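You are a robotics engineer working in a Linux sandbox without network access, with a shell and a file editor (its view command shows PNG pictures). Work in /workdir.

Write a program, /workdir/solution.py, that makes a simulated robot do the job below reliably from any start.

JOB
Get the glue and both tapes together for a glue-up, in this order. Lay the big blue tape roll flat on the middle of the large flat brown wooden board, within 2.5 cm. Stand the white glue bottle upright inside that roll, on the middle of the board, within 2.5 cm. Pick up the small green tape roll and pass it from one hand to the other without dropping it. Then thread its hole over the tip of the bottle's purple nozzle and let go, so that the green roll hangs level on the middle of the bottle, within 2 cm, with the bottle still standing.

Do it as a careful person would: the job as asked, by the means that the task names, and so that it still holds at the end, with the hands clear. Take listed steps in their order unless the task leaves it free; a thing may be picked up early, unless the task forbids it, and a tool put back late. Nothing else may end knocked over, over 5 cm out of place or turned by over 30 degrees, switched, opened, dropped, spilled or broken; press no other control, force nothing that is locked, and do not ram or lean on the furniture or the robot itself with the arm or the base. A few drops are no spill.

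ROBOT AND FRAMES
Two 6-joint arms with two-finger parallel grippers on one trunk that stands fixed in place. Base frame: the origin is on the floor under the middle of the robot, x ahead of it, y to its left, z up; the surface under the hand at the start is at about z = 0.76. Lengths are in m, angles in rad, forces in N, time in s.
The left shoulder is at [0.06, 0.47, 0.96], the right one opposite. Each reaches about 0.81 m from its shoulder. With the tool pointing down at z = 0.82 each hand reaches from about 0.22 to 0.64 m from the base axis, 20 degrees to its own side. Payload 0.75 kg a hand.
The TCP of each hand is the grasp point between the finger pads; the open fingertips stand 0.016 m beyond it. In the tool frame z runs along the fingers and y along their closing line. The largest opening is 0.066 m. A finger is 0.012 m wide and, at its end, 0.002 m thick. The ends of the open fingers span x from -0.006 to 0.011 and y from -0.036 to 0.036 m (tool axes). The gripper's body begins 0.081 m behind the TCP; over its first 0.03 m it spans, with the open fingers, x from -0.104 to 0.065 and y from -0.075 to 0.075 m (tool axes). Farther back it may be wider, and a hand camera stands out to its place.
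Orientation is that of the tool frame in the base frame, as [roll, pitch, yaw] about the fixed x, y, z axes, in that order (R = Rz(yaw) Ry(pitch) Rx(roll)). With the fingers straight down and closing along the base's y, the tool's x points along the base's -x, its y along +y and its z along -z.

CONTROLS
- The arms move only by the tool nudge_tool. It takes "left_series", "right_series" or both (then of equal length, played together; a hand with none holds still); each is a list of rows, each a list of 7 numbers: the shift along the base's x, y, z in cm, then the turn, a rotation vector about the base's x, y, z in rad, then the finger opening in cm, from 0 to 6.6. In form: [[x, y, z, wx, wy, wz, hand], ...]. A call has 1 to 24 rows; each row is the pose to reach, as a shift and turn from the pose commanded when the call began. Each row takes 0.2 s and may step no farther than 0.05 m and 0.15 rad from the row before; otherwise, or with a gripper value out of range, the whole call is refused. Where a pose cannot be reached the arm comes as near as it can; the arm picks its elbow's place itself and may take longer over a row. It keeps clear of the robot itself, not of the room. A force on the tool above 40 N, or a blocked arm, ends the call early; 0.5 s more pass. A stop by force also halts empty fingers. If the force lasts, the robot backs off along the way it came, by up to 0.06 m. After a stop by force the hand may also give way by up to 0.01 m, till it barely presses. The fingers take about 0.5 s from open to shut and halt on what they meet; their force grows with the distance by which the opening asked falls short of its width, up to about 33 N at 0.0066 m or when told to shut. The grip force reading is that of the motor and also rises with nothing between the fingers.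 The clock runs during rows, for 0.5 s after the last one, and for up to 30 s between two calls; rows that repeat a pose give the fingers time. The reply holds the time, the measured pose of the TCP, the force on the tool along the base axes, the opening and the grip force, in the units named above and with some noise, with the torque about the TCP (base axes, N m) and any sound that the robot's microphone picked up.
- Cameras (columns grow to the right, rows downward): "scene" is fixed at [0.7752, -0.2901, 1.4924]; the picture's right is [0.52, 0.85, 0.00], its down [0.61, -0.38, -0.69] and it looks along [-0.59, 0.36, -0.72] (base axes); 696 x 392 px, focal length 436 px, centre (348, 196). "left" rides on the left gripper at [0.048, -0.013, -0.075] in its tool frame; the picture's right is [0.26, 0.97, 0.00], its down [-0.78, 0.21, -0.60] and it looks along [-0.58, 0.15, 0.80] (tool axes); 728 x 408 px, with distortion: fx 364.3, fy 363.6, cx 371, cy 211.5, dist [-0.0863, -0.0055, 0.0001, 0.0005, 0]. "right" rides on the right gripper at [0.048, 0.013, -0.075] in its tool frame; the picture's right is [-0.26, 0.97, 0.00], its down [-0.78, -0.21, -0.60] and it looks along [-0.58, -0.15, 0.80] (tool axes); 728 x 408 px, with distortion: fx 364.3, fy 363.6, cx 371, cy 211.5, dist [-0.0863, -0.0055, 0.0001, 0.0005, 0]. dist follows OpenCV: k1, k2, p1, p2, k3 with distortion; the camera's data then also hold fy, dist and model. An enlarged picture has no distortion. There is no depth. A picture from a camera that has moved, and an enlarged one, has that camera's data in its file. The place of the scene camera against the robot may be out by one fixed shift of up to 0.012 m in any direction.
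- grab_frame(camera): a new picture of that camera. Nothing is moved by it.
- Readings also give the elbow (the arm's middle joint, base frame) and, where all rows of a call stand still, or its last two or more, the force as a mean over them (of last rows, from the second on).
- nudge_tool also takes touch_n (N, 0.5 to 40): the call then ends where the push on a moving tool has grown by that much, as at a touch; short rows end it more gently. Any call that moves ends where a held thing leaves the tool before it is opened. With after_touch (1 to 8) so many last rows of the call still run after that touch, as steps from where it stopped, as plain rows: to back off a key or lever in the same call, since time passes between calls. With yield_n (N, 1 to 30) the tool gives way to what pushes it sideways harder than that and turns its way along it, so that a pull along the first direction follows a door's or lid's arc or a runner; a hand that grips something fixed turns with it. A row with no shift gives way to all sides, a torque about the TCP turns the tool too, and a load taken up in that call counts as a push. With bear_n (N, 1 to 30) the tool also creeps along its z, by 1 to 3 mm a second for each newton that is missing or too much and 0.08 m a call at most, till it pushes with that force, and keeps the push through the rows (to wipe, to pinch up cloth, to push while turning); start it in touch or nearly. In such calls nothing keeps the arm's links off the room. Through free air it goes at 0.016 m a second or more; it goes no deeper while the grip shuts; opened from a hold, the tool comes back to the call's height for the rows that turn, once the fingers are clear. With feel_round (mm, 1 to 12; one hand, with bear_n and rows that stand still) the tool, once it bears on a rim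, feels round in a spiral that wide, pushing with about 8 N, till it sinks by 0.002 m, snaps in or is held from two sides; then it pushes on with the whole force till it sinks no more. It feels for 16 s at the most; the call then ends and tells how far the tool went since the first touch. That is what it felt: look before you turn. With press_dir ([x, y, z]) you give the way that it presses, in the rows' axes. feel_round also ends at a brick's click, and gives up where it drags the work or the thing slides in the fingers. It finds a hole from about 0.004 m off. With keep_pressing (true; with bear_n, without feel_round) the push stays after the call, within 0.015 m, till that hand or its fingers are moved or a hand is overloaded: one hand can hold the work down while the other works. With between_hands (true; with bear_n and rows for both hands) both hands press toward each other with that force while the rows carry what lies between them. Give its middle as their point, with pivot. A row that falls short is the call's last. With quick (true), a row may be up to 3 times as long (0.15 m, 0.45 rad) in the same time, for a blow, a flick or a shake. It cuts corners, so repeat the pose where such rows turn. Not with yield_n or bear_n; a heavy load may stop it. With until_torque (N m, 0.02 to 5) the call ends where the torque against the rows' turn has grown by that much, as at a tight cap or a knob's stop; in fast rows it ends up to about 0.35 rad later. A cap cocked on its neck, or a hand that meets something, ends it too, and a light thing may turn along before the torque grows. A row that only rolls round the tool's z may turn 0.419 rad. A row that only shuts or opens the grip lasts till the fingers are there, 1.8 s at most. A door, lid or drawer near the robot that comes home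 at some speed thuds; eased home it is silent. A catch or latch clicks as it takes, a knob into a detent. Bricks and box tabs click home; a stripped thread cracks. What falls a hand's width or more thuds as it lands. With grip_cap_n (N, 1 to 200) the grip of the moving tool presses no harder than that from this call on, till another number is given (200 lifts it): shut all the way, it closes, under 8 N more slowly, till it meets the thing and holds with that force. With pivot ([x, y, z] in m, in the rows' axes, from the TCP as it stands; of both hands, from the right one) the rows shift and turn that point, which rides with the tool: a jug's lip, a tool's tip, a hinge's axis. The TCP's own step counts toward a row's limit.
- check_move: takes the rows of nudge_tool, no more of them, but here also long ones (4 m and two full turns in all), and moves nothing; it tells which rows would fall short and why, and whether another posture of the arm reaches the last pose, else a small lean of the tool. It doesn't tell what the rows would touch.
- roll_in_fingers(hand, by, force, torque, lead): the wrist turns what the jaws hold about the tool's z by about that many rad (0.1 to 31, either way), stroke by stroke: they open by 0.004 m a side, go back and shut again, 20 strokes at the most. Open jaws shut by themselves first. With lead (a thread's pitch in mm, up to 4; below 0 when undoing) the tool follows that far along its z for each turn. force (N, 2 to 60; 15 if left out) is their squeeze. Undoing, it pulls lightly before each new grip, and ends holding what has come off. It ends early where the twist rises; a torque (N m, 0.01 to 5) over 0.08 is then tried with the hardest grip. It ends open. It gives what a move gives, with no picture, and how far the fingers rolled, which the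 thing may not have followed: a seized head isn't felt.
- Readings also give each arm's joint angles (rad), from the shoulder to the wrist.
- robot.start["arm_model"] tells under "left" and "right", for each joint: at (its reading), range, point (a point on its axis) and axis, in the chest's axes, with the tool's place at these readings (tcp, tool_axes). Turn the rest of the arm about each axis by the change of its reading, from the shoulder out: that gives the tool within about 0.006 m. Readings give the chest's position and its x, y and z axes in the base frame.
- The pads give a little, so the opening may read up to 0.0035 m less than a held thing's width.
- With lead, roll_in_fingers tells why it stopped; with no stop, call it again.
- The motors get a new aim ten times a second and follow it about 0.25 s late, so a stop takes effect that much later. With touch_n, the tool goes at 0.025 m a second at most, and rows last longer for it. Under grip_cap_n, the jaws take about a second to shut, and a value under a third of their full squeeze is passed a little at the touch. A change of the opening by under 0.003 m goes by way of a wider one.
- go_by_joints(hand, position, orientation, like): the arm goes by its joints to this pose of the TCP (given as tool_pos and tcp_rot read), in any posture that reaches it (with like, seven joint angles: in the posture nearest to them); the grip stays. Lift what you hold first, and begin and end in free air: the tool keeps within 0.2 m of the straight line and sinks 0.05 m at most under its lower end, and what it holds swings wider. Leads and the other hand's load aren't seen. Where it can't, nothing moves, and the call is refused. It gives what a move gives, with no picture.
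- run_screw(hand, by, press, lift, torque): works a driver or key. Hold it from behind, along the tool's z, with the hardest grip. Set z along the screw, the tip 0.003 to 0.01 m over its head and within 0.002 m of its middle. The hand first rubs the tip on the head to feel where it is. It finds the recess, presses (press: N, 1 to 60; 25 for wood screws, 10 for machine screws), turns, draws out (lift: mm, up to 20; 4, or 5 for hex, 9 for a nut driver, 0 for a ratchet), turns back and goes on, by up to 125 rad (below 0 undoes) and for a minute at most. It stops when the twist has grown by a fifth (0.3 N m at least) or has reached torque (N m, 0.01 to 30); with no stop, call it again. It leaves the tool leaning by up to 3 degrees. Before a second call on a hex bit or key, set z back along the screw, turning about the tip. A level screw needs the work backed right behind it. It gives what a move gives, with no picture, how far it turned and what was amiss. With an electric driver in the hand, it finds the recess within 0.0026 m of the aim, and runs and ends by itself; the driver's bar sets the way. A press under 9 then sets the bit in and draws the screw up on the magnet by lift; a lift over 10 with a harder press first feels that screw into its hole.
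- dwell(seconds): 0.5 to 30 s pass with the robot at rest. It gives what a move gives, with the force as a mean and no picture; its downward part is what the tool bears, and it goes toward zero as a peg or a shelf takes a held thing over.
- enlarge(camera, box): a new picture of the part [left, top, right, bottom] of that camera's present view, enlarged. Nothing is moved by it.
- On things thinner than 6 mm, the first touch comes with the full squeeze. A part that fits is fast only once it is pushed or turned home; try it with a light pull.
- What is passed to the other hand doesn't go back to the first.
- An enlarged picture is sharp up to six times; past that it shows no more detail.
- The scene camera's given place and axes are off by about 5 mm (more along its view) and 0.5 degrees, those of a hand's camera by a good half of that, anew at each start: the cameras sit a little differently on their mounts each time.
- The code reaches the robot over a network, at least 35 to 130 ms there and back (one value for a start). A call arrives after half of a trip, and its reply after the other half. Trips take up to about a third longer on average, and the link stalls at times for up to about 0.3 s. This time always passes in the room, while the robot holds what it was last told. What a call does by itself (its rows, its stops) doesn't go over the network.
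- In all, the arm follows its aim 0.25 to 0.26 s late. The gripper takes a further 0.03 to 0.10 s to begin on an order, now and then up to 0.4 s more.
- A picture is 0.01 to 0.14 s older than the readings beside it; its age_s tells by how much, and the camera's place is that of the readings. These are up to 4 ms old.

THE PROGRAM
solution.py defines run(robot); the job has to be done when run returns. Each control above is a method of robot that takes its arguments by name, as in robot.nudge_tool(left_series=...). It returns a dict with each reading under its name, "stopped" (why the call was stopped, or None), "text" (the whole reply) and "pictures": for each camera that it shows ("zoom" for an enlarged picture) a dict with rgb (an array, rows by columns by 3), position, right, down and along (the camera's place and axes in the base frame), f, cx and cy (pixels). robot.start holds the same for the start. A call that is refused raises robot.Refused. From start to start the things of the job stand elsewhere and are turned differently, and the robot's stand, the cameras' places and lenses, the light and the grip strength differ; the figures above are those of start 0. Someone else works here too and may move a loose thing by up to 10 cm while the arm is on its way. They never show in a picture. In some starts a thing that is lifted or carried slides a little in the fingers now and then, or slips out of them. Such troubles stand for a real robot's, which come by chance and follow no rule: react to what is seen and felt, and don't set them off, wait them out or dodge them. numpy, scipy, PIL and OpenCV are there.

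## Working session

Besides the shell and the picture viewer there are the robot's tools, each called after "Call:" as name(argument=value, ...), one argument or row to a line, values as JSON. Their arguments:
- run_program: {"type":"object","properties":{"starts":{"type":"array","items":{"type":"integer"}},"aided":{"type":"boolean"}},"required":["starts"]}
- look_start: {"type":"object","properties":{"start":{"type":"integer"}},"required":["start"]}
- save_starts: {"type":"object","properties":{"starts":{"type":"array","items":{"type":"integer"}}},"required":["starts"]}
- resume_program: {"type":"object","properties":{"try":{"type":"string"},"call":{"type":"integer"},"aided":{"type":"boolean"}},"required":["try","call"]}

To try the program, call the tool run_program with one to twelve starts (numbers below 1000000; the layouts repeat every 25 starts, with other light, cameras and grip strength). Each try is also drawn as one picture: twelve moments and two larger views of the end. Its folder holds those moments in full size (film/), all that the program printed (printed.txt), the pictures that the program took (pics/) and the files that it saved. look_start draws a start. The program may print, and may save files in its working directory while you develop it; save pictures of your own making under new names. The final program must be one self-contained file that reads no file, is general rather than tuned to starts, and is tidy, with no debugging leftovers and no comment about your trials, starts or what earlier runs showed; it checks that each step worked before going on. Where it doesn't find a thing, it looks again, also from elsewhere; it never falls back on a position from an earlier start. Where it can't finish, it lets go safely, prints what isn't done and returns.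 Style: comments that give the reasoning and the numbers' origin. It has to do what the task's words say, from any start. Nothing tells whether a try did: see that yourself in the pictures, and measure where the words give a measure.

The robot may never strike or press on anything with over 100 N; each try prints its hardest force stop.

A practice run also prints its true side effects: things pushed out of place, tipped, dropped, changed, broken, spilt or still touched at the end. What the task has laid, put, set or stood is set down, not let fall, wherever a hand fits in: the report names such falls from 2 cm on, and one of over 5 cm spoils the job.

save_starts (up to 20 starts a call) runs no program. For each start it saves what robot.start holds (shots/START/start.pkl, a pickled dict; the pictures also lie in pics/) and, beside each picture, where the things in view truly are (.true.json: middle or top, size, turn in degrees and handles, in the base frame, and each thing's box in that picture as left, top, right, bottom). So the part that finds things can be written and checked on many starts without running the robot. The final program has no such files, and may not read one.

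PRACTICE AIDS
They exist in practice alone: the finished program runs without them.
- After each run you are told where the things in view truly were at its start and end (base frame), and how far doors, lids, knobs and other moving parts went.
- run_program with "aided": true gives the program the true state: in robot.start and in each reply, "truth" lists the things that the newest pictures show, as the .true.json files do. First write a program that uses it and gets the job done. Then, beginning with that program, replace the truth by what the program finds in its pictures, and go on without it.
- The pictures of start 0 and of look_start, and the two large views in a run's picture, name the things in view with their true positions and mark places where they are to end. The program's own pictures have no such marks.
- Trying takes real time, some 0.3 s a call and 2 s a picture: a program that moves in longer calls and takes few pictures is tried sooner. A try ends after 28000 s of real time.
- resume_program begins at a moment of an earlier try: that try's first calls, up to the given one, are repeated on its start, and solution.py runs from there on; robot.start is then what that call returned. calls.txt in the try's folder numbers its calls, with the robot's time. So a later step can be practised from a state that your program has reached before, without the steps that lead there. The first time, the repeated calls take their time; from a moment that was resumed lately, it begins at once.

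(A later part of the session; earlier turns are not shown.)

Call:
run_program(
  starts=[300,301,302,303,304,305,306,307,308,309,310,311],
  aided=false,
)

```text
start 300: the program ran to its end; ended at 257 s after 261 calls; force stops 0; side effects: none; picture: runs/027_start300/film.png
truly, at the start (base frame, m): masking tape middle [0.265, 0.043, 0.772], turned -7.0 degrees; walnut offcut middle [0.461, -0.036, 0.77], turned -94.0 degrees; glue bottle middle [0.433, 0.114, 0.847], turned 59.0 degrees; insulating tape middle [0.239, -0.222, 0.769], turned -41.0 degrees; bench brush middle [0.518, 0.269, 0.783], turned -90.0 degrees; pencil middle [0.595, 0.255, 0.764], turned -81.0 degrees; polishing cloth middle [0.516, -0.27, 0.768], its own corners [[0.455, -0.14, 0.761], [0.534, -0.291, 0.761], [0.558, -0.399, 0.761], [0.654, -0.259, 0.761]], 70% lying open
truly, at the end (base frame, m): masking tape middle [0.462, -0.035, 0.792], turned -40.0 degrees; walnut offcut middle [0.461, -0.036, 0.77], turned -94.0 degrees; glue bottle middle [0.461, -0.035, 0.867], turned 76.0 degrees; insulating tape middle [0.461, -0.035, 0.91], turned -129.0 degrees; polishing cloth middle [0.516, -0.27, 0.768], its own corners [[0.455, -0.14, 0.761], [0.534, -0.291, 0.761], [0.558, -0.399, 0.761], [0.654, -0.259, 0.761]], 70% lying open; red test probe middle [0.675, -0.005, 0.765], turned -90.0 degrees; bench brush middle [0.518, 0.269, 0.783], turned -90.0 degrees; pencil middle [0.595, 0.255, 0.764], turned -81.0 degrees; guitar end jack plug middle [0.65, -0.23, 0.767], turned 179.0 degrees; black test probe middle [0.675, 0.145, 0.765], turned -90.0 degrees
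Trouble: something has moved.
The job is done.

start 301: the program ran to its end; ended at 208 s after 221 calls; force stops 0; side effects: none; picture: runs/027_start301/film.png
truly, at the start (base frame, m): masking tape middle [0.291, -0.036, 0.772], turned -114.0 degrees; walnut offcut middle [0.542, -0.026, 0.77], turned 83.0 degrees; glue bottle middle [0.437, 0.079, 0.847], turned -8.0 degrees; insulating tape middle [0.324, -0.263, 0.769], turned 5.0 degrees; polishing cloth middle [0.516, -0.27, 0.768], its own corners [[0.455, -0.14, 0.761], [0.534, -0.291, 0.761], [0.558, -0.399, 0.761], [0.654, -0.259, 0.761]], 70% lying open; bench brush middle [0.518, 0.269, 0.783], turned -90.0 degrees; guitar end jack plug middle [0.65, -0.23, 0.767], turned 179.0 degrees
truly, at the end (base frame, m): masking tape middle [0.542, -0.026, 0.792], turned -177.0 degrees; walnut offcut middle [0.542, -0.026, 0.77], turned 83.0 degrees; glue bottle middle [0.543, -0.025, 0.867], turned 0.0 degrees; insulating tape middle [0.543, -0.025, 0.91], turned -76.0 degrees; black test probe middle [0.675, 0.145, 0.765], turned -90.0 degrees; pencil middle [0.595, 0.255, 0.764], turned -81.0 degrees; bench brush middle [0.518, 0.269, 0.783], turned -90.0 degrees; red test probe middle [0.675, -0.005, 0.765], turned -90.0 degrees; maple test block middle [0.61, 0.4, 0.795], turned -78.0 degrees; guitar end jack plug middle [0.65, -0.23, 0.767], turned 179.0 degrees; polishing cloth middle [0.516, -0.27, 0.768], its own corners [[0.455, -0.14, 0.761], [0.534, -0.291, 0.761], [0.558, -0.399, 0.761], [0.654, -0.259, 0.761]], 70% lying open; meter dial middle [0.892, 0.07, 0.799], turned to 0.0 degrees (shut 0.0, open 110.0); amp end jack plug middle [0.72, -0.23, 0.767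], turned 178.0 degrees; wiping cloth middle [0.765, 0.395, 0.761], its own corners [[0.691, 0.49, 0.761], [0.67, 0.321, 0.761], [0.839, 0.3, 0.761], [0.86, 0.469, 0.761]], 100% lying open; multimeter middle [0.91, 0.07, 0.777], turned -90.0 degrees; black test lead middle [0.902, 0.189, 0.762]
truly, parts that move: meter dial turns from 0 (shut) to 110 (open) degrees: 0 at the start, 0 to 0 on the way, 0 at the end
The job is done.

start 302: the program ran to its end; ended at 252 s after 242 calls; force stops 0; side effects: none; picture: runs/027_start302/film.png
truly, at the start (base frame, m): masking tape middle [0.479, 0.542, 0.772], turned 46.0 degrees; walnut offcut middle [0.696, 0.639, 0.77], turned -112.0 degrees; glue bottle middle [0.45, 0.668, 0.847], turned 121.0 degrees; insulating tape middle [0.73, 0.313, 0.769], turned -1.0 degrees
truly, at the end (base frame, m): masking tape middle [0.699, 0.638, 0.792], turned -5.0 degrees; walnut offcut middle [0.697, 0.639, 0.77], turned -112.0 degrees; glue bottle middle [0.699, 0.639, 0.867], turned 135.0 degrees; insulating tape middle [0.698, 0.639, 0.91], turned 87.0 degrees; polishing cloth middle [0.91, 0.457, 0.768], its own corners [[0.774, 0.506, 0.761], [0.936, 0.455, 0.761], [1.031, 0.395, 0.761], [0.999, 0.563, 0.761]], 70% lying open; red test probe middle [0.834, 0.757, 0.765], turned -45.0 degrees; bench brush middle [0.53, 0.839, 0.783], turned -45.0 degrees; pencil middle [0.594, 0.884, 0.764], turned -36.0 degrees; black test probe middle [0.728, 0.863, 0.765], turned -45.0 degrees; guitar end jack plug middle [0.975, 0.58, 0.767], turned -136.0 degrees
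truly, parts that move: tools drawer slides from 0 (shut) to 400 (open) mm: 0 at the start, 0 to 0 on the way, 0 at the end; meter dial turns from 0 (shut) to 110 (open) degrees: 0 at the start, 0 to 0 on the way, 0 at the end
The job is done.

start 303: the program ran to its end; ended at 253 s after 267 calls; force stops 0; side effects: none; picture: runs/027_start303/film.png
truly, at the start (base frame, m): masking tape middle [0.328, 0.019, 0.772], turned 46.0 degrees; walnut offcut middle [0.56, -0.022, 0.77], turned 75.0 degrees; glue bottle middle [0.4, 0.162, 0.847], turned 102.0 degrees; insulating tape middle [0.338, -0.363, 0.769], turned -149.0 degrees; bench brush middle [0.568, 0.219, 0.783], turned -90.0 degrees; pencil middle [0.645, 0.205, 0.764], turned -81.0 degrees; maple test block middle [0.66, 0.35, 0.795], turned -78.0 degrees
truly, at the end (base frame, m): masking tape middle [0.561, -0.021, 0.792], turned 57.0 degrees; walnut offcut middle [0.56, -0.022, 0.77], turned 75.0 degrees; glue bottle middle [0.561, -0.021, 0.867], turned 61.0 degrees; insulating tape middle [0.561, -0.021, 0.91], turned 138.0 degrees; bench brush middle [0.568, 0.219, 0.783], turned -90.0 degrees; pencil middle [0.645, 0.205, 0.764], turned -81.0 degrees; black test probe middle [0.725, 0.095, 0.765], turned -90.0 degrees; red test probe middle [0.725, -0.055, 0.765], turned -90.0 degrees; maple test block middle [0.66, 0.35, 0.795], turned -78.0 degrees; polishing cloth middle [0.566, -0.32, 0.768], its own corners [[0.505, -0.19, 0.761], [0.584, -0.341, 0.761], [0.608, -0.449, 0.761], [0.704, -0.309, 0.761]], 70% lying open; guitar end jack plug middle [0.7, -0.28, 0.767], turned 179.0 degrees
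truly, parts that move: meter dial turns from 0 (shut) to 110 (open) degrees: 0 at the start, 0 to 0 on the way, 0 at the end
Trouble: something has moved.
The job is done.

start 304: the program ran to its end; ended at 221 s after 237 calls; force stops 0; side effects: none; picture: runs/027_start304/film.png
truly, at the start (base frame, m): masking tape middle [0.254, -0.081, 0.772], turned -180.0 degrees; walnut offcut middle [0.484, -0.036, 0.77], turned 175.0 degrees; glue bottle middle [0.447, 0.123, 0.847], turned -88.0 degrees; insulating tape middle [0.339, -0.217, 0.769], turned -34.0 degrees; bench brush middle [0.518, 0.269, 0.783], turned -90.0 degrees; polishing cloth middle [0.516, -0.27, 0.768], its own corners [[0.456, -0.14, 0.761], [0.534, -0.291, 0.761], [0.559, -0.399, 0.761], [0.654, -0.259, 0.761]], 70% lying open; pencil middle [0.595, 0.255, 0.764], turned -81.0 degrees; maple test block middle [0.61, 0.4, 0.795], turned -78.0 degrees; guitar end jack plug middle [0.65, -0.229, 0.767], turned 179.0 degrees; black test probe middle [0.675, 0.145, 0.765], turned -90.0 degrees
truly, at the end (base frame, m): masking tape middle [0.486, -0.034, 0.792], turned 153.0 degrees; walnut offcut middle [0.484, -0.036, 0.77], turned 175.0 degrees; glue bottle middle [0.485, -0.035, 0.867], turned -105.0 degrees; insulating tape middle [0.486, -0.035, 0.91], turned -105.0 degrees; polishing cloth middle [0.516, -0.27, 0.768], its own corners [[0.456, -0.14, 0.761], [0.534, -0.291, 0.761], [0.559, -0.399, 0.761], [0.654, -0.259, 0.761]], 70% lying open; red test probe middle [0.675, -0.005, 0.765], turned -90.0 degrees; bench brush middle [0.518, 0.269, 0.783], turned -90.0 degrees; pencil middle [0.595, 0.255, 0.764], turned -81.0 degrees; black test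 probe middle [0.675, 0.145, 0.765], turned -90.0 degrees; guitar end jack plug middle [0.65, -0.229, 0.767], turned 179.0 degrees; amp end jack plug middle [0.72, -0.23, 0.767], turned 178.0 degrees
truly, parts that move: meter dial turns from 0 (shut) to 110 (open) degrees: 0 at the start, 0 to 0 on the way, 0 at the end
The job is done.

start 305: the program ran to its end; ended at 218 s after 227 calls; force stops 0; side effects: none; picture: runs/027_start305/film.png
truly, at the start (base frame, m): masking tape middle [0.33, -0.03, 0.772], turned -90.0 degrees; walnut offcut middle [0.504, 0.024, 0.77], turned 120.0 degrees; glue bottle middle [0.266, 0.092, 0.847], turned -126.0 degrees; insulating tape middle [0.343, -0.148, 0.769], turned 88.0 degrees; bench brush middle [0.518, 0.269, 0.783], turned -90.0 degrees
truly, at the end (base frame, m): masking tape middle [0.505, 0.024, 0.792], turned -35.0 degrees; walnut offcut middle [0.504, 0.024, 0.77], turned 120.0 degrees; glue bottle middle [0.506, 0.026, 0.867], turned -150.0 degrees; insulating tape middle [0.506, 0.025, 0.91], turned -31.0 degrees; bench brush middle [0.518, 0.269, 0.783], turned -90.0 degrees; pencil middle [0.595, 0.255, 0.764], turned -81.0 degrees; black test probe middle [0.675, 0.145, 0.765], turned -90.0 degrees; red test probe middle [0.675, -0.005, 0.765], turned -90.0 degrees; maple test block middle [0.61, 0.4, 0.795], turned -78.0 degrees; polishing cloth middle [0.516, -0.27, 0.768], its own corners [[0.456, -0.14, 0.761], [0.534, -0.291, 0.761], [0.559, -0.399, 0.761], [0.654, -0.259, 0.761]], 70% lying open; guitar end jack plug middle [0.65, -0.229, 0.767], turned 179.0 degrees; wiping cloth middle [0.765, 0.395, 0.761], its own corners [[0.691, 0.49, 0.761],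 [0.67, 0.321, 0.761], [0.839, 0.3, 0.761], [0.86, 0.469, 0.761]], 100% lying open
truly, parts that move: guitar volume knob turns from 0 (shut) to 270 (open) degrees: 270 at the start, 270 to 270 on the way, 270 at the end; inner tone knob turns from 0 (shut) to 270 (open) degrees: 135 at the start, 135 to 135 on the way, 135 at the end; outer tone knob turns from 0 (shut) to 270 (open) degrees: 270 at the start, 270 to 270 on the way, 270 at the end; meter dial turns from 0 (shut) to 110 (open) degrees: 0 at the start, 0 to 0 on the way, 0 at the end
The job is done.

start 306: the program ran to its end; ended at 213 s after 219 calls; force stops 0; side effects: none; picture: runs/027_start306/film.png
truly, at the start (base frame, m): masking tape middle [0.306, -0.019, 0.772], turned -18.0 degrees; walnut offcut middle [0.483, -0.079, 0.77], turned -167.0 degrees; glue bottle middle [0.448, 0.087, 0.847], turned 77.0 degrees; insulating tape middle [0.32, -0.17, 0.769], turned -13.0 degrees; bench brush middle [0.518, 0.169, 0.783], turned -90.0 degrees; pencil middle [0.595, 0.155, 0.764], turned -81.0 degrees; maple test block middle [0.61, 0.3, 0.795], turned -78.0 degrees
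truly, at the end (base frame, m): masking tape middle [0.484, -0.079, 0.792], turned -37.0 degrees; walnut offcut middle [0.483, -0.079, 0.77], turned -167.0 degrees; glue bottle middle [0.485, -0.078, 0.867], turned 60.0 degrees; insulating tape middle [0.485, -0.078, 0.91], turned -58.0 degrees; bench brush middle [0.518, 0.169, 0.783], turned -90.0 degrees; pencil middle [0.595, 0.155, 0.764], turned -81.0 degrees; black test probe middle [0.675, 0.045, 0.765], turned -90.0 degrees; red test probe middle [0.675, -0.105, 0.765], turned -90.0 degrees; maple test block middle [0.61, 0.3, 0.795], turned -78.0 degrees; polishing cloth middle [0.516, -0.37, 0.768], its own corners [[0.456, -0.24, 0.761], [0.534, -0.391, 0.761], [0.559, -0.499, 0.761], [0.654, -0.359, 0.761]], 70% lying open; guitar end jack plug middle [0.65, -0.329, 0.767], turned 179.0 degrees
truly, parts that move: meter dial turns from 0 (shut) to 110 (open) degrees: 0 at the start, 0 to 0 on the way, 0 at the end
The job is done.

start 307: the program ran to its end; ended at 305 s after 258 calls; force stops 0; side effects: none; picture: runs/027_start307/film.png
truly, at the start (base frame, m): masking tape middle [0.019, -0.722, 0.772], turned -104.0 degrees; walnut offcut middle [0.003, -0.972, 0.77], turned -29.0 degrees; glue bottle middle [0.253, -0.839, 0.847], turned -99.0 degrees; insulating tape middle [-0.222, -0.694, 0.769], turned -21.0 degrees
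truly, at the end (base frame, m): masking tape middle [0.003, -0.973, 0.792], turned -104.0 degrees; walnut offcut middle [0.002, -0.972, 0.77], turned -29.0 degrees; glue bottle middle [0.004, -0.975, 0.867], turned -165.0 degrees; insulating tape middle [0.004, -0.975, 0.91], turned 76.0 degrees; polishing cloth middle [-0.221, -0.966, 0.768], its own corners [[-0.09, -0.905, 0.761], [-0.241, -0.984, 0.761], [-0.35, -1.008, 0.761], [-0.209, -1.104, 0.761]], 70% lying open; guitar end jack plug middle [-0.18, -1.1, 0.767], turned 89.0 degrees; red test probe middle [0.044, -1.125, 0.765], turned 180.0 degrees; black test probe middle [0.194, -1.125, 0.765], turned 180.0 degrees; pencil middle [0.305, -1.045, 0.764], turned -171.0 degrees; bench brush middle [0.319, -0.968, 0.783], turned 180.0 degrees
truly, parts that move: meter dial turns from 0 (shut) to 110 (open) degrees: 0 at the start, 0 to 0 on the way, 0 at the end; tools drawer slides from 0 (shut) to 400 (open) mm: 0 at the start, 0 to 0 on the way, 0 at the end
Trouble: something has moved.
The job is done.

start 308: the program ran to its end; ended at 228 s after 231 calls; force stops 0; side effects: none; picture: runs/027_start308/film.png
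truly, at the start (base frame, m): masking tape middle [0.296, 0.015, 0.772], turned -155.0 degrees; walnut offcut middle [0.516, 0.091, 0.77], turned 8.0 degrees; glue bottle middle [0.297, 0.196, 0.847], turned -24.0 degrees; insulating tape middle [0.259, -0.181, 0.769], turned 124.0 degrees; bench brush middle [0.518, 0.319, 0.783], turned -90.0 degrees; pencil middle [0.595, 0.305, 0.764], turned -81.0 degrees; maple test block middle [0.61, 0.45, 0.795], turned -78.0 degrees; polishing cloth middle [0.516, -0.22, 0.768], its own corners [[0.455, -0.09, 0.761], [0.534, -0.241, 0.761], [0.559, -0.349, 0.761], [0.654, -0.209, 0.761]], 70% lying open; black test probe middle [0.675, 0.195, 0.765], turned -90.0 degrees
truly, at the end (base frame, m): masking tape middle [0.516, 0.09, 0.792], turned -126.0 degrees; walnut offcut middle [0.516, 0.091, 0.77], turned 8.0 degrees; glue bottle middle [0.516, 0.089, 0.867], turned 15.0 degrees; insulating tape middle [0.517, 0.088, 0.91], turned 32.0 degrees; bench brush middle [0.518, 0.319, 0.783], turned -90.0 degrees; pencil middle [0.595, 0.305, 0.764], turned -81.0 degrees; black test probe middle [0.675, 0.195, 0.765], turned -90.0 degrees; maple test block middle [0.61, 0.45, 0.795], turned -78.0 degrees; red test probe middle [0.675, 0.045, 0.765], turned -90.0 degrees; wiping cloth middle [0.765, 0.445, 0.761], its own corners [[0.691, 0.54, 0.761], [0.67, 0.371, 0.761], [0.839, 0.35, 0.761], [0.86, 0.519, 0.761]], 100% lying open; meter dial middle [0.892, 0.12, 0.799], turned to 0.0 degrees (shut 0.0, open 110.0); guitar end jack plug middle [0.65, -0.18, 0.767], turned 179.0 degrees; black test lead middle [0.902, 0.239, 0.762]
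truly, parts that move: meter dial turns from 0 (shut) to 110 (open) degrees: 0 at the start, 0 to 0 on the way, 0 at the end
The job is done.

start 309: the program ran to its end; ended at 238 s after 255 calls; force stops 0; side effects: none; picture: runs/027_start309/film.png
truly, at the start (base frame, m): masking tape middle [0.256, 0.082, 0.772], turned -159.0 degrees; walnut offcut middle [0.465, -0.047, 0.77], turned 81.0 degrees; glue bottle middle [0.368, 0.121, 0.847], turned -95.0 degrees; insulating tape middle [0.332, -0.282, 0.769], turned 145.0 degrees; bench brush middle [0.518, 0.269, 0.783], turned -90.0 degrees; pencil middle [0.595, 0.255, 0.764], turned -81.0 degrees; maple test block middle [0.61, 0.4, 0.795], turned -78.0 degrees; polishing cloth middle [0.516, -0.27, 0.768], its own corners [[0.455, -0.14, 0.761], [0.534, -0.291, 0.761], [0.558, -0.399, 0.761], [0.654, -0.259, 0.761]], 70% lying open; black test probe middle [0.675, 0.145, 0.765], turned -90.0 degrees
truly, at the end (base frame, m): masking tape middle [0.465, -0.046, 0.792], turned -155.0 degrees; walnut offcut middle [0.465, -0.047, 0.77], turned 81.0 degrees; glue bottle middle [0.465, -0.047, 0.867], turned -179.0 degrees; insulating tape middle [0.465, -0.047, 0.91], turned 46.0 degrees; bench brush middle [0.518, 0.269, 0.783], turned -90.0 degrees; pencil middle [0.595, 0.255, 0.764], turned -81.0 degrees; black test probe middle [0.675, 0.145, 0.765], turned -90.0 degrees; red test probe middle [0.675, -0.005, 0.765], turned -90.0 degrees; maple test block middle [0.61, 0.4, 0.795], turned -78.0 degrees; polishing cloth middle [0.516, -0.27, 0.768], its own corners [[0.455, -0.14, 0.761], [0.534, -0.291, 0.761], [0.558, -0.399, 0.761], [0.654, -0.259, 0.761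]], 70% lying open; guitar end jack plug middle [0.65, -0.23, 0.767], turned 179.0 degrees; amp end jack plug middle [0.72, -0.23, 0.767], turned 178.0 degrees; guitar neck middle [0.539, -0.507, 0.787], turned -90.0 degrees; meter dial middle [0.892, 0.07, 0.799], turned to 0.0 degrees (shut 0.0, open 110.0)
truly, parts that move: meter dial turns from 0 (shut) to 110 (open) degrees: 0 at the start, 0 to 0 on the way, 0 at the end
Trouble: something has moved.
The job is done.

start 310: the program ran to its end; ended at 256 s after 281 calls; force stops 0; side effects: none; picture: runs/027_start310/film.png
truly, at the start (base frame, m): masking tape middle [0.303, 0.0, 0.772], turned 94.0 degrees; walnut offcut middle [0.5, -0.031, 0.77], turned -43.0 degrees; glue bottle middle [0.405, 0.151, 0.847], turned -48.0 degrees; insulating tape middle [0.309, -0.235, 0.769], turned -96.0 degrees; polishing cloth middle [0.516, -0.27, 0.768], its own corners [[0.455, -0.14, 0.761], [0.534, -0.291, 0.761], [0.558, -0.399, 0.761], [0.654, -0.259, 0.761]], 70% lying open
truly, at the end (base frame, m): masking tape middle [0.501, -0.03, 0.792], turned 68.0 degrees; walnut offcut middle [0.5, -0.031, 0.77], turned -43.0 degrees; glue bottle middle [0.502, -0.03, 0.867], turned -105.0 degrees; insulating tape middle [0.502, -0.031, 0.91], turned -135.0 degrees; polishing cloth middle [0.516, -0.27, 0.768], its own corners [[0.455, -0.14, 0.761], [0.534, -0.291, 0.761], [0.558, -0.399, 0.761], [0.654, -0.259, 0.761]], 70% lying open; red test probe middle [0.675, -0.005, 0.765], turned -90.0 degrees; bench brush middle [0.518, 0.269, 0.783], turned -90.0 degrees; pencil middle [0.595, 0.255, 0.764], turned -81.0 degrees; black test probe middle [0.675, 0.145, 0.765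], turned -90.0 degrees; guitar end jack plug middle [0.65, -0.23, 0.767], turned 179.0 degrees; amp end jack plug middle [0.72, -0.23, 0.767], turned 178.0 degrees
truly, parts that move: meter dial turns from 0 (shut) to 110 (open) degrees: 0 at the start, 0 to 0 on the way, 0 at the end
Trouble: something has moved.
The job is done.

start 311: the program ran to its end; ended at 226 s after 227 calls; force stops 0; side effects: none; picture: runs/027_start311/film.png
truly, at the start (base frame, m): masking tape middle [0.3, 0.006, 0.772], turned 71.0 degrees; walnut offcut middle [0.501, 0.009, 0.77], turned -12.0 degrees; glue bottle middle [0.456, 0.119, 0.847], turned -30.0 degrees; insulating tape middle [0.355, -0.179, 0.769], turned -110.0 degrees; polishing cloth middle [0.516, -0.22, 0.768], its own corners [[0.455, -0.09, 0.761], [0.534, -0.241, 0.761], [0.559, -0.349, 0.761], [0.654, -0.209, 0.761]], 70% lying open; bench brush middle [0.518, 0.319, 0.783], turned -90.0 degrees
truly, at the end (base frame, m): masking tape middle [0.502, 0.01, 0.792], turned 28.0 degrees; walnut offcut middle [0.501, 0.009, 0.77], turned -12.0 degrees; glue bottle middle [0.503, 0.01, 0.867], turned -90.0 degrees; insulating tape middle [0.503, 0.01, 0.91], turned -118.0 degrees; polishing cloth middle [0.516, -0.22, 0.768], its own corners [[0.455, -0.09, 0.761], [0.534, -0.241, 0.761], [0.559, -0.349, 0.761], [0.654, -0.209, 0.761]], 70% lying open; red test probe middle [0.675, 0.045, 0.765], turned -90.0 degrees; guitar end jack plug middle [0.65, -0.18, 0.767], turned 179.0 degrees; black test probe middle [0.675, 0.195, 0.765], turned -90.0 degrees; bench brush middle [0.518, 0.319, 0.783], turned -90.0 degrees; pencil middle [0.595, 0.305, 0.764], turned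 -81.0 degrees; amp end jack plug middle [0.72, -0.18, 0.767], turned 178.0 degrees
truly, parts that move: meter dial turns from 0 (shut) to 110 (open) degrees: 0 at the start, 0 to 0 on the way, 0 at the end
The job is done.
```

View /workdir/runs/027_start300/film.png

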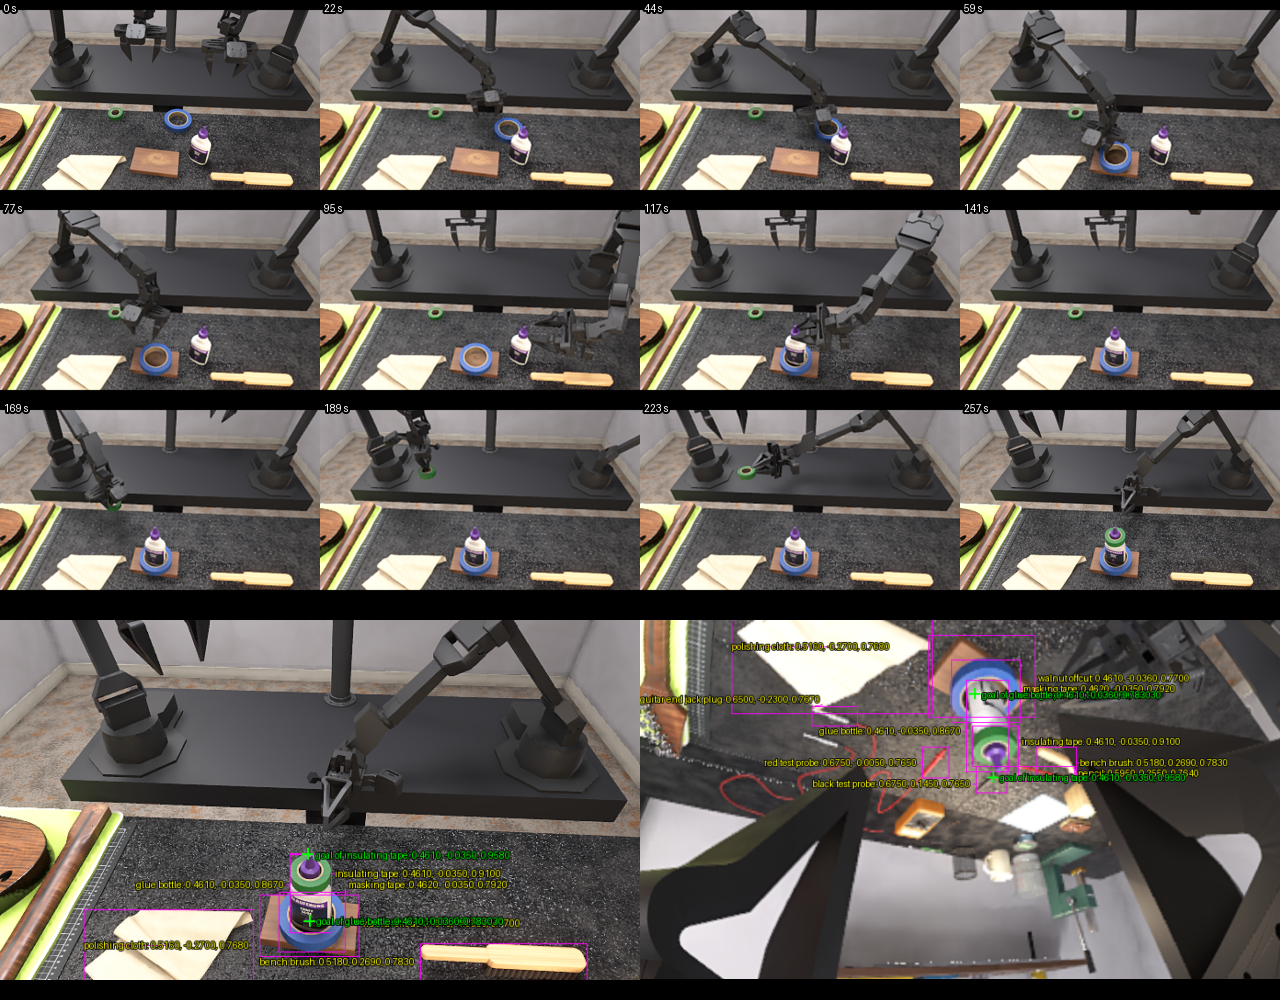

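View /workdir/runs/027_start307/film.png

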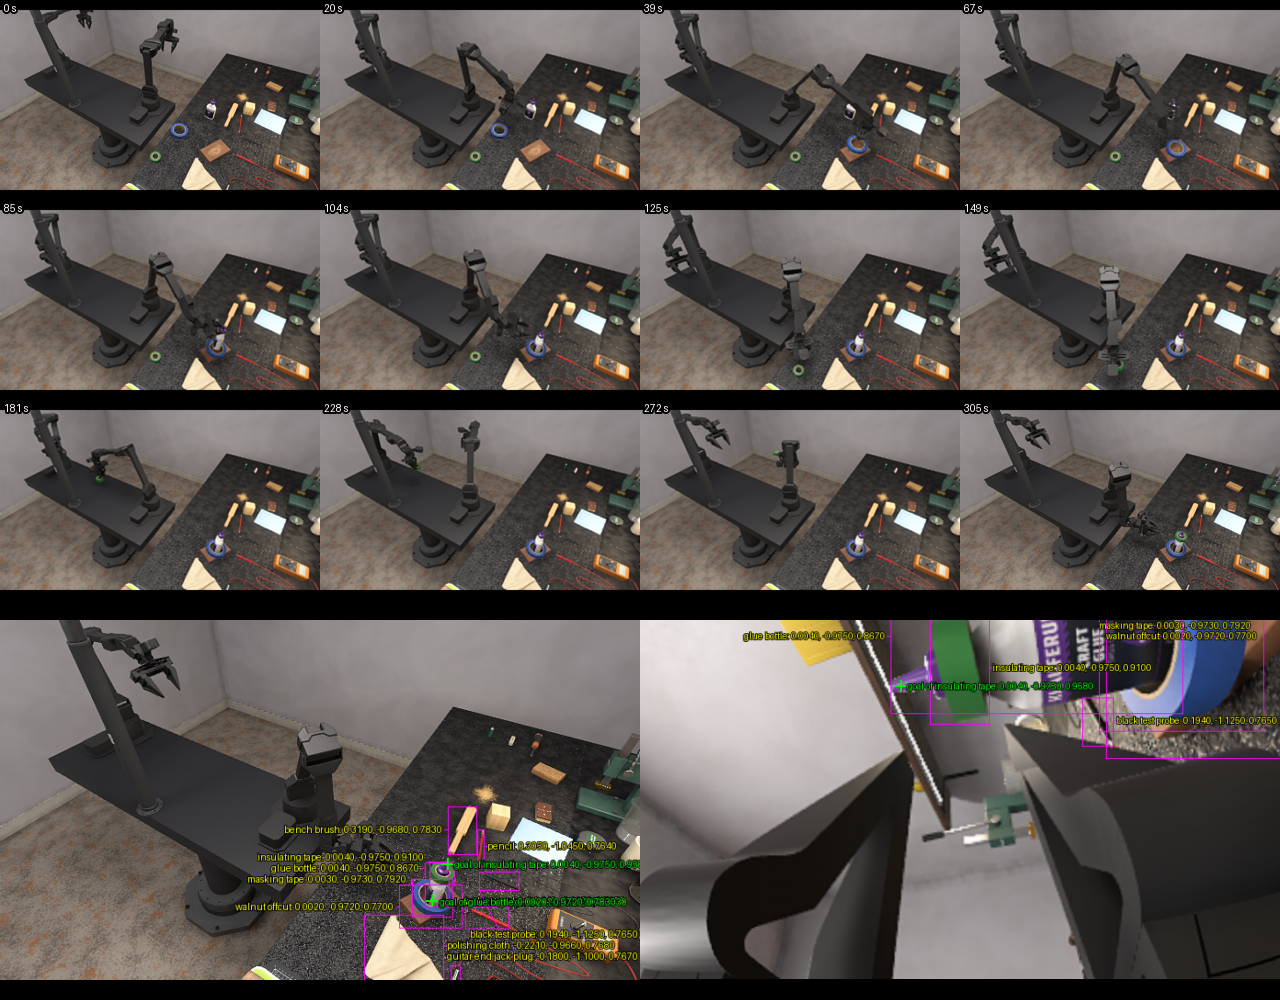

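```bash
cd /workdir && ls runs/027_start300 runs/027_start300/film && head -30 runs/027_start300/calls.txt | cut -c1-200 && cat dev/tile.py
```

```text
runs/027_start300:
calls.txt
film
film.png
pics
printed.txt
solution.py

runs/027_start300/film:
00_0s.png
01_22s.png
02_44s.png
03_59s.png
04_77s.png
05_95s.png
06_117s.png
07_141s.png
08_169s.png
09_189s.png
10_223s.png
11_257s.png
1 0.1 s enlarge
2 0.3 s enlarge
3 0.5 s enlarge
4 0.5 s enlarge
5 0.6 s enlarge
6 1.3 s enlarge
7 1.4 s enlarge
8 1.4 s enlarge
9 1.7 s enlarge
10 1.8 s enlarge
11 1.8 s enlarge
12 2.1 s enlarge
13 2.1 s enlarge
14 2.2 s enlarge
15 2.7 s enlarge
16 2.7 s enlarge
17 4.6 s go_by_joints
18 10.0 s nudge_tool
19 10.1 s enlarge
20 11.0 s go_by_joints
21 13.6 s nudge_tool
22 13.7 s enlarge
23 13.8 s enlarge
24 13.9 s enlarge
25 14.0 s enlarge
26 17.2 s nudge_tool
27 17.3 s enlarge
28 17.3 s enlarge
29 17.4 s enlarge
30 18.0 s enlarge
import sys,cv2,numpy as np
def tile(files,out,cols=2,scale=1.0):
    ims=[]
    for f in files:
        im=cv2.imread(f) if isinstance(f,str) else f
        c=np.zeros((409,728,3),np.uint8)
        if im.shape[1]>728 or im.shape[0]>409:
            k=min(728/im.shape[1],409/im.shape[0]); im=cv2.resize(im,None,fx=k,fy=k,interpolation=cv2.INTER_AREA)
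        c[:im.shape[0],:im.shape[1]]=im[:409,:728]
        if isinstance(f,str): cv2.putText(c,'/'.join(f.split('/')[-3::2]),(5,18),0,0.55,(0,255,255),1)
        ims.append(c)
    while len(ims)%cols: ims.append(np.zeros_like(ims[0]))
    m=np.vstack([np.hstack(ims[j:j+cols]) for j in range(0,len(ims),cols)])
    if scale!=1: m=cv2.resize(m,None,fx=scale,fy=scale,interpolation=cv2.INTER_AREA)
    cv2.imwrite(out,m)
if __name__=='__main__':
    cols=int(sys.argv[1]); sc=float(sys.argv[2]); tile(sys.argv[3:],'dev/t.png',cols,sc)
```

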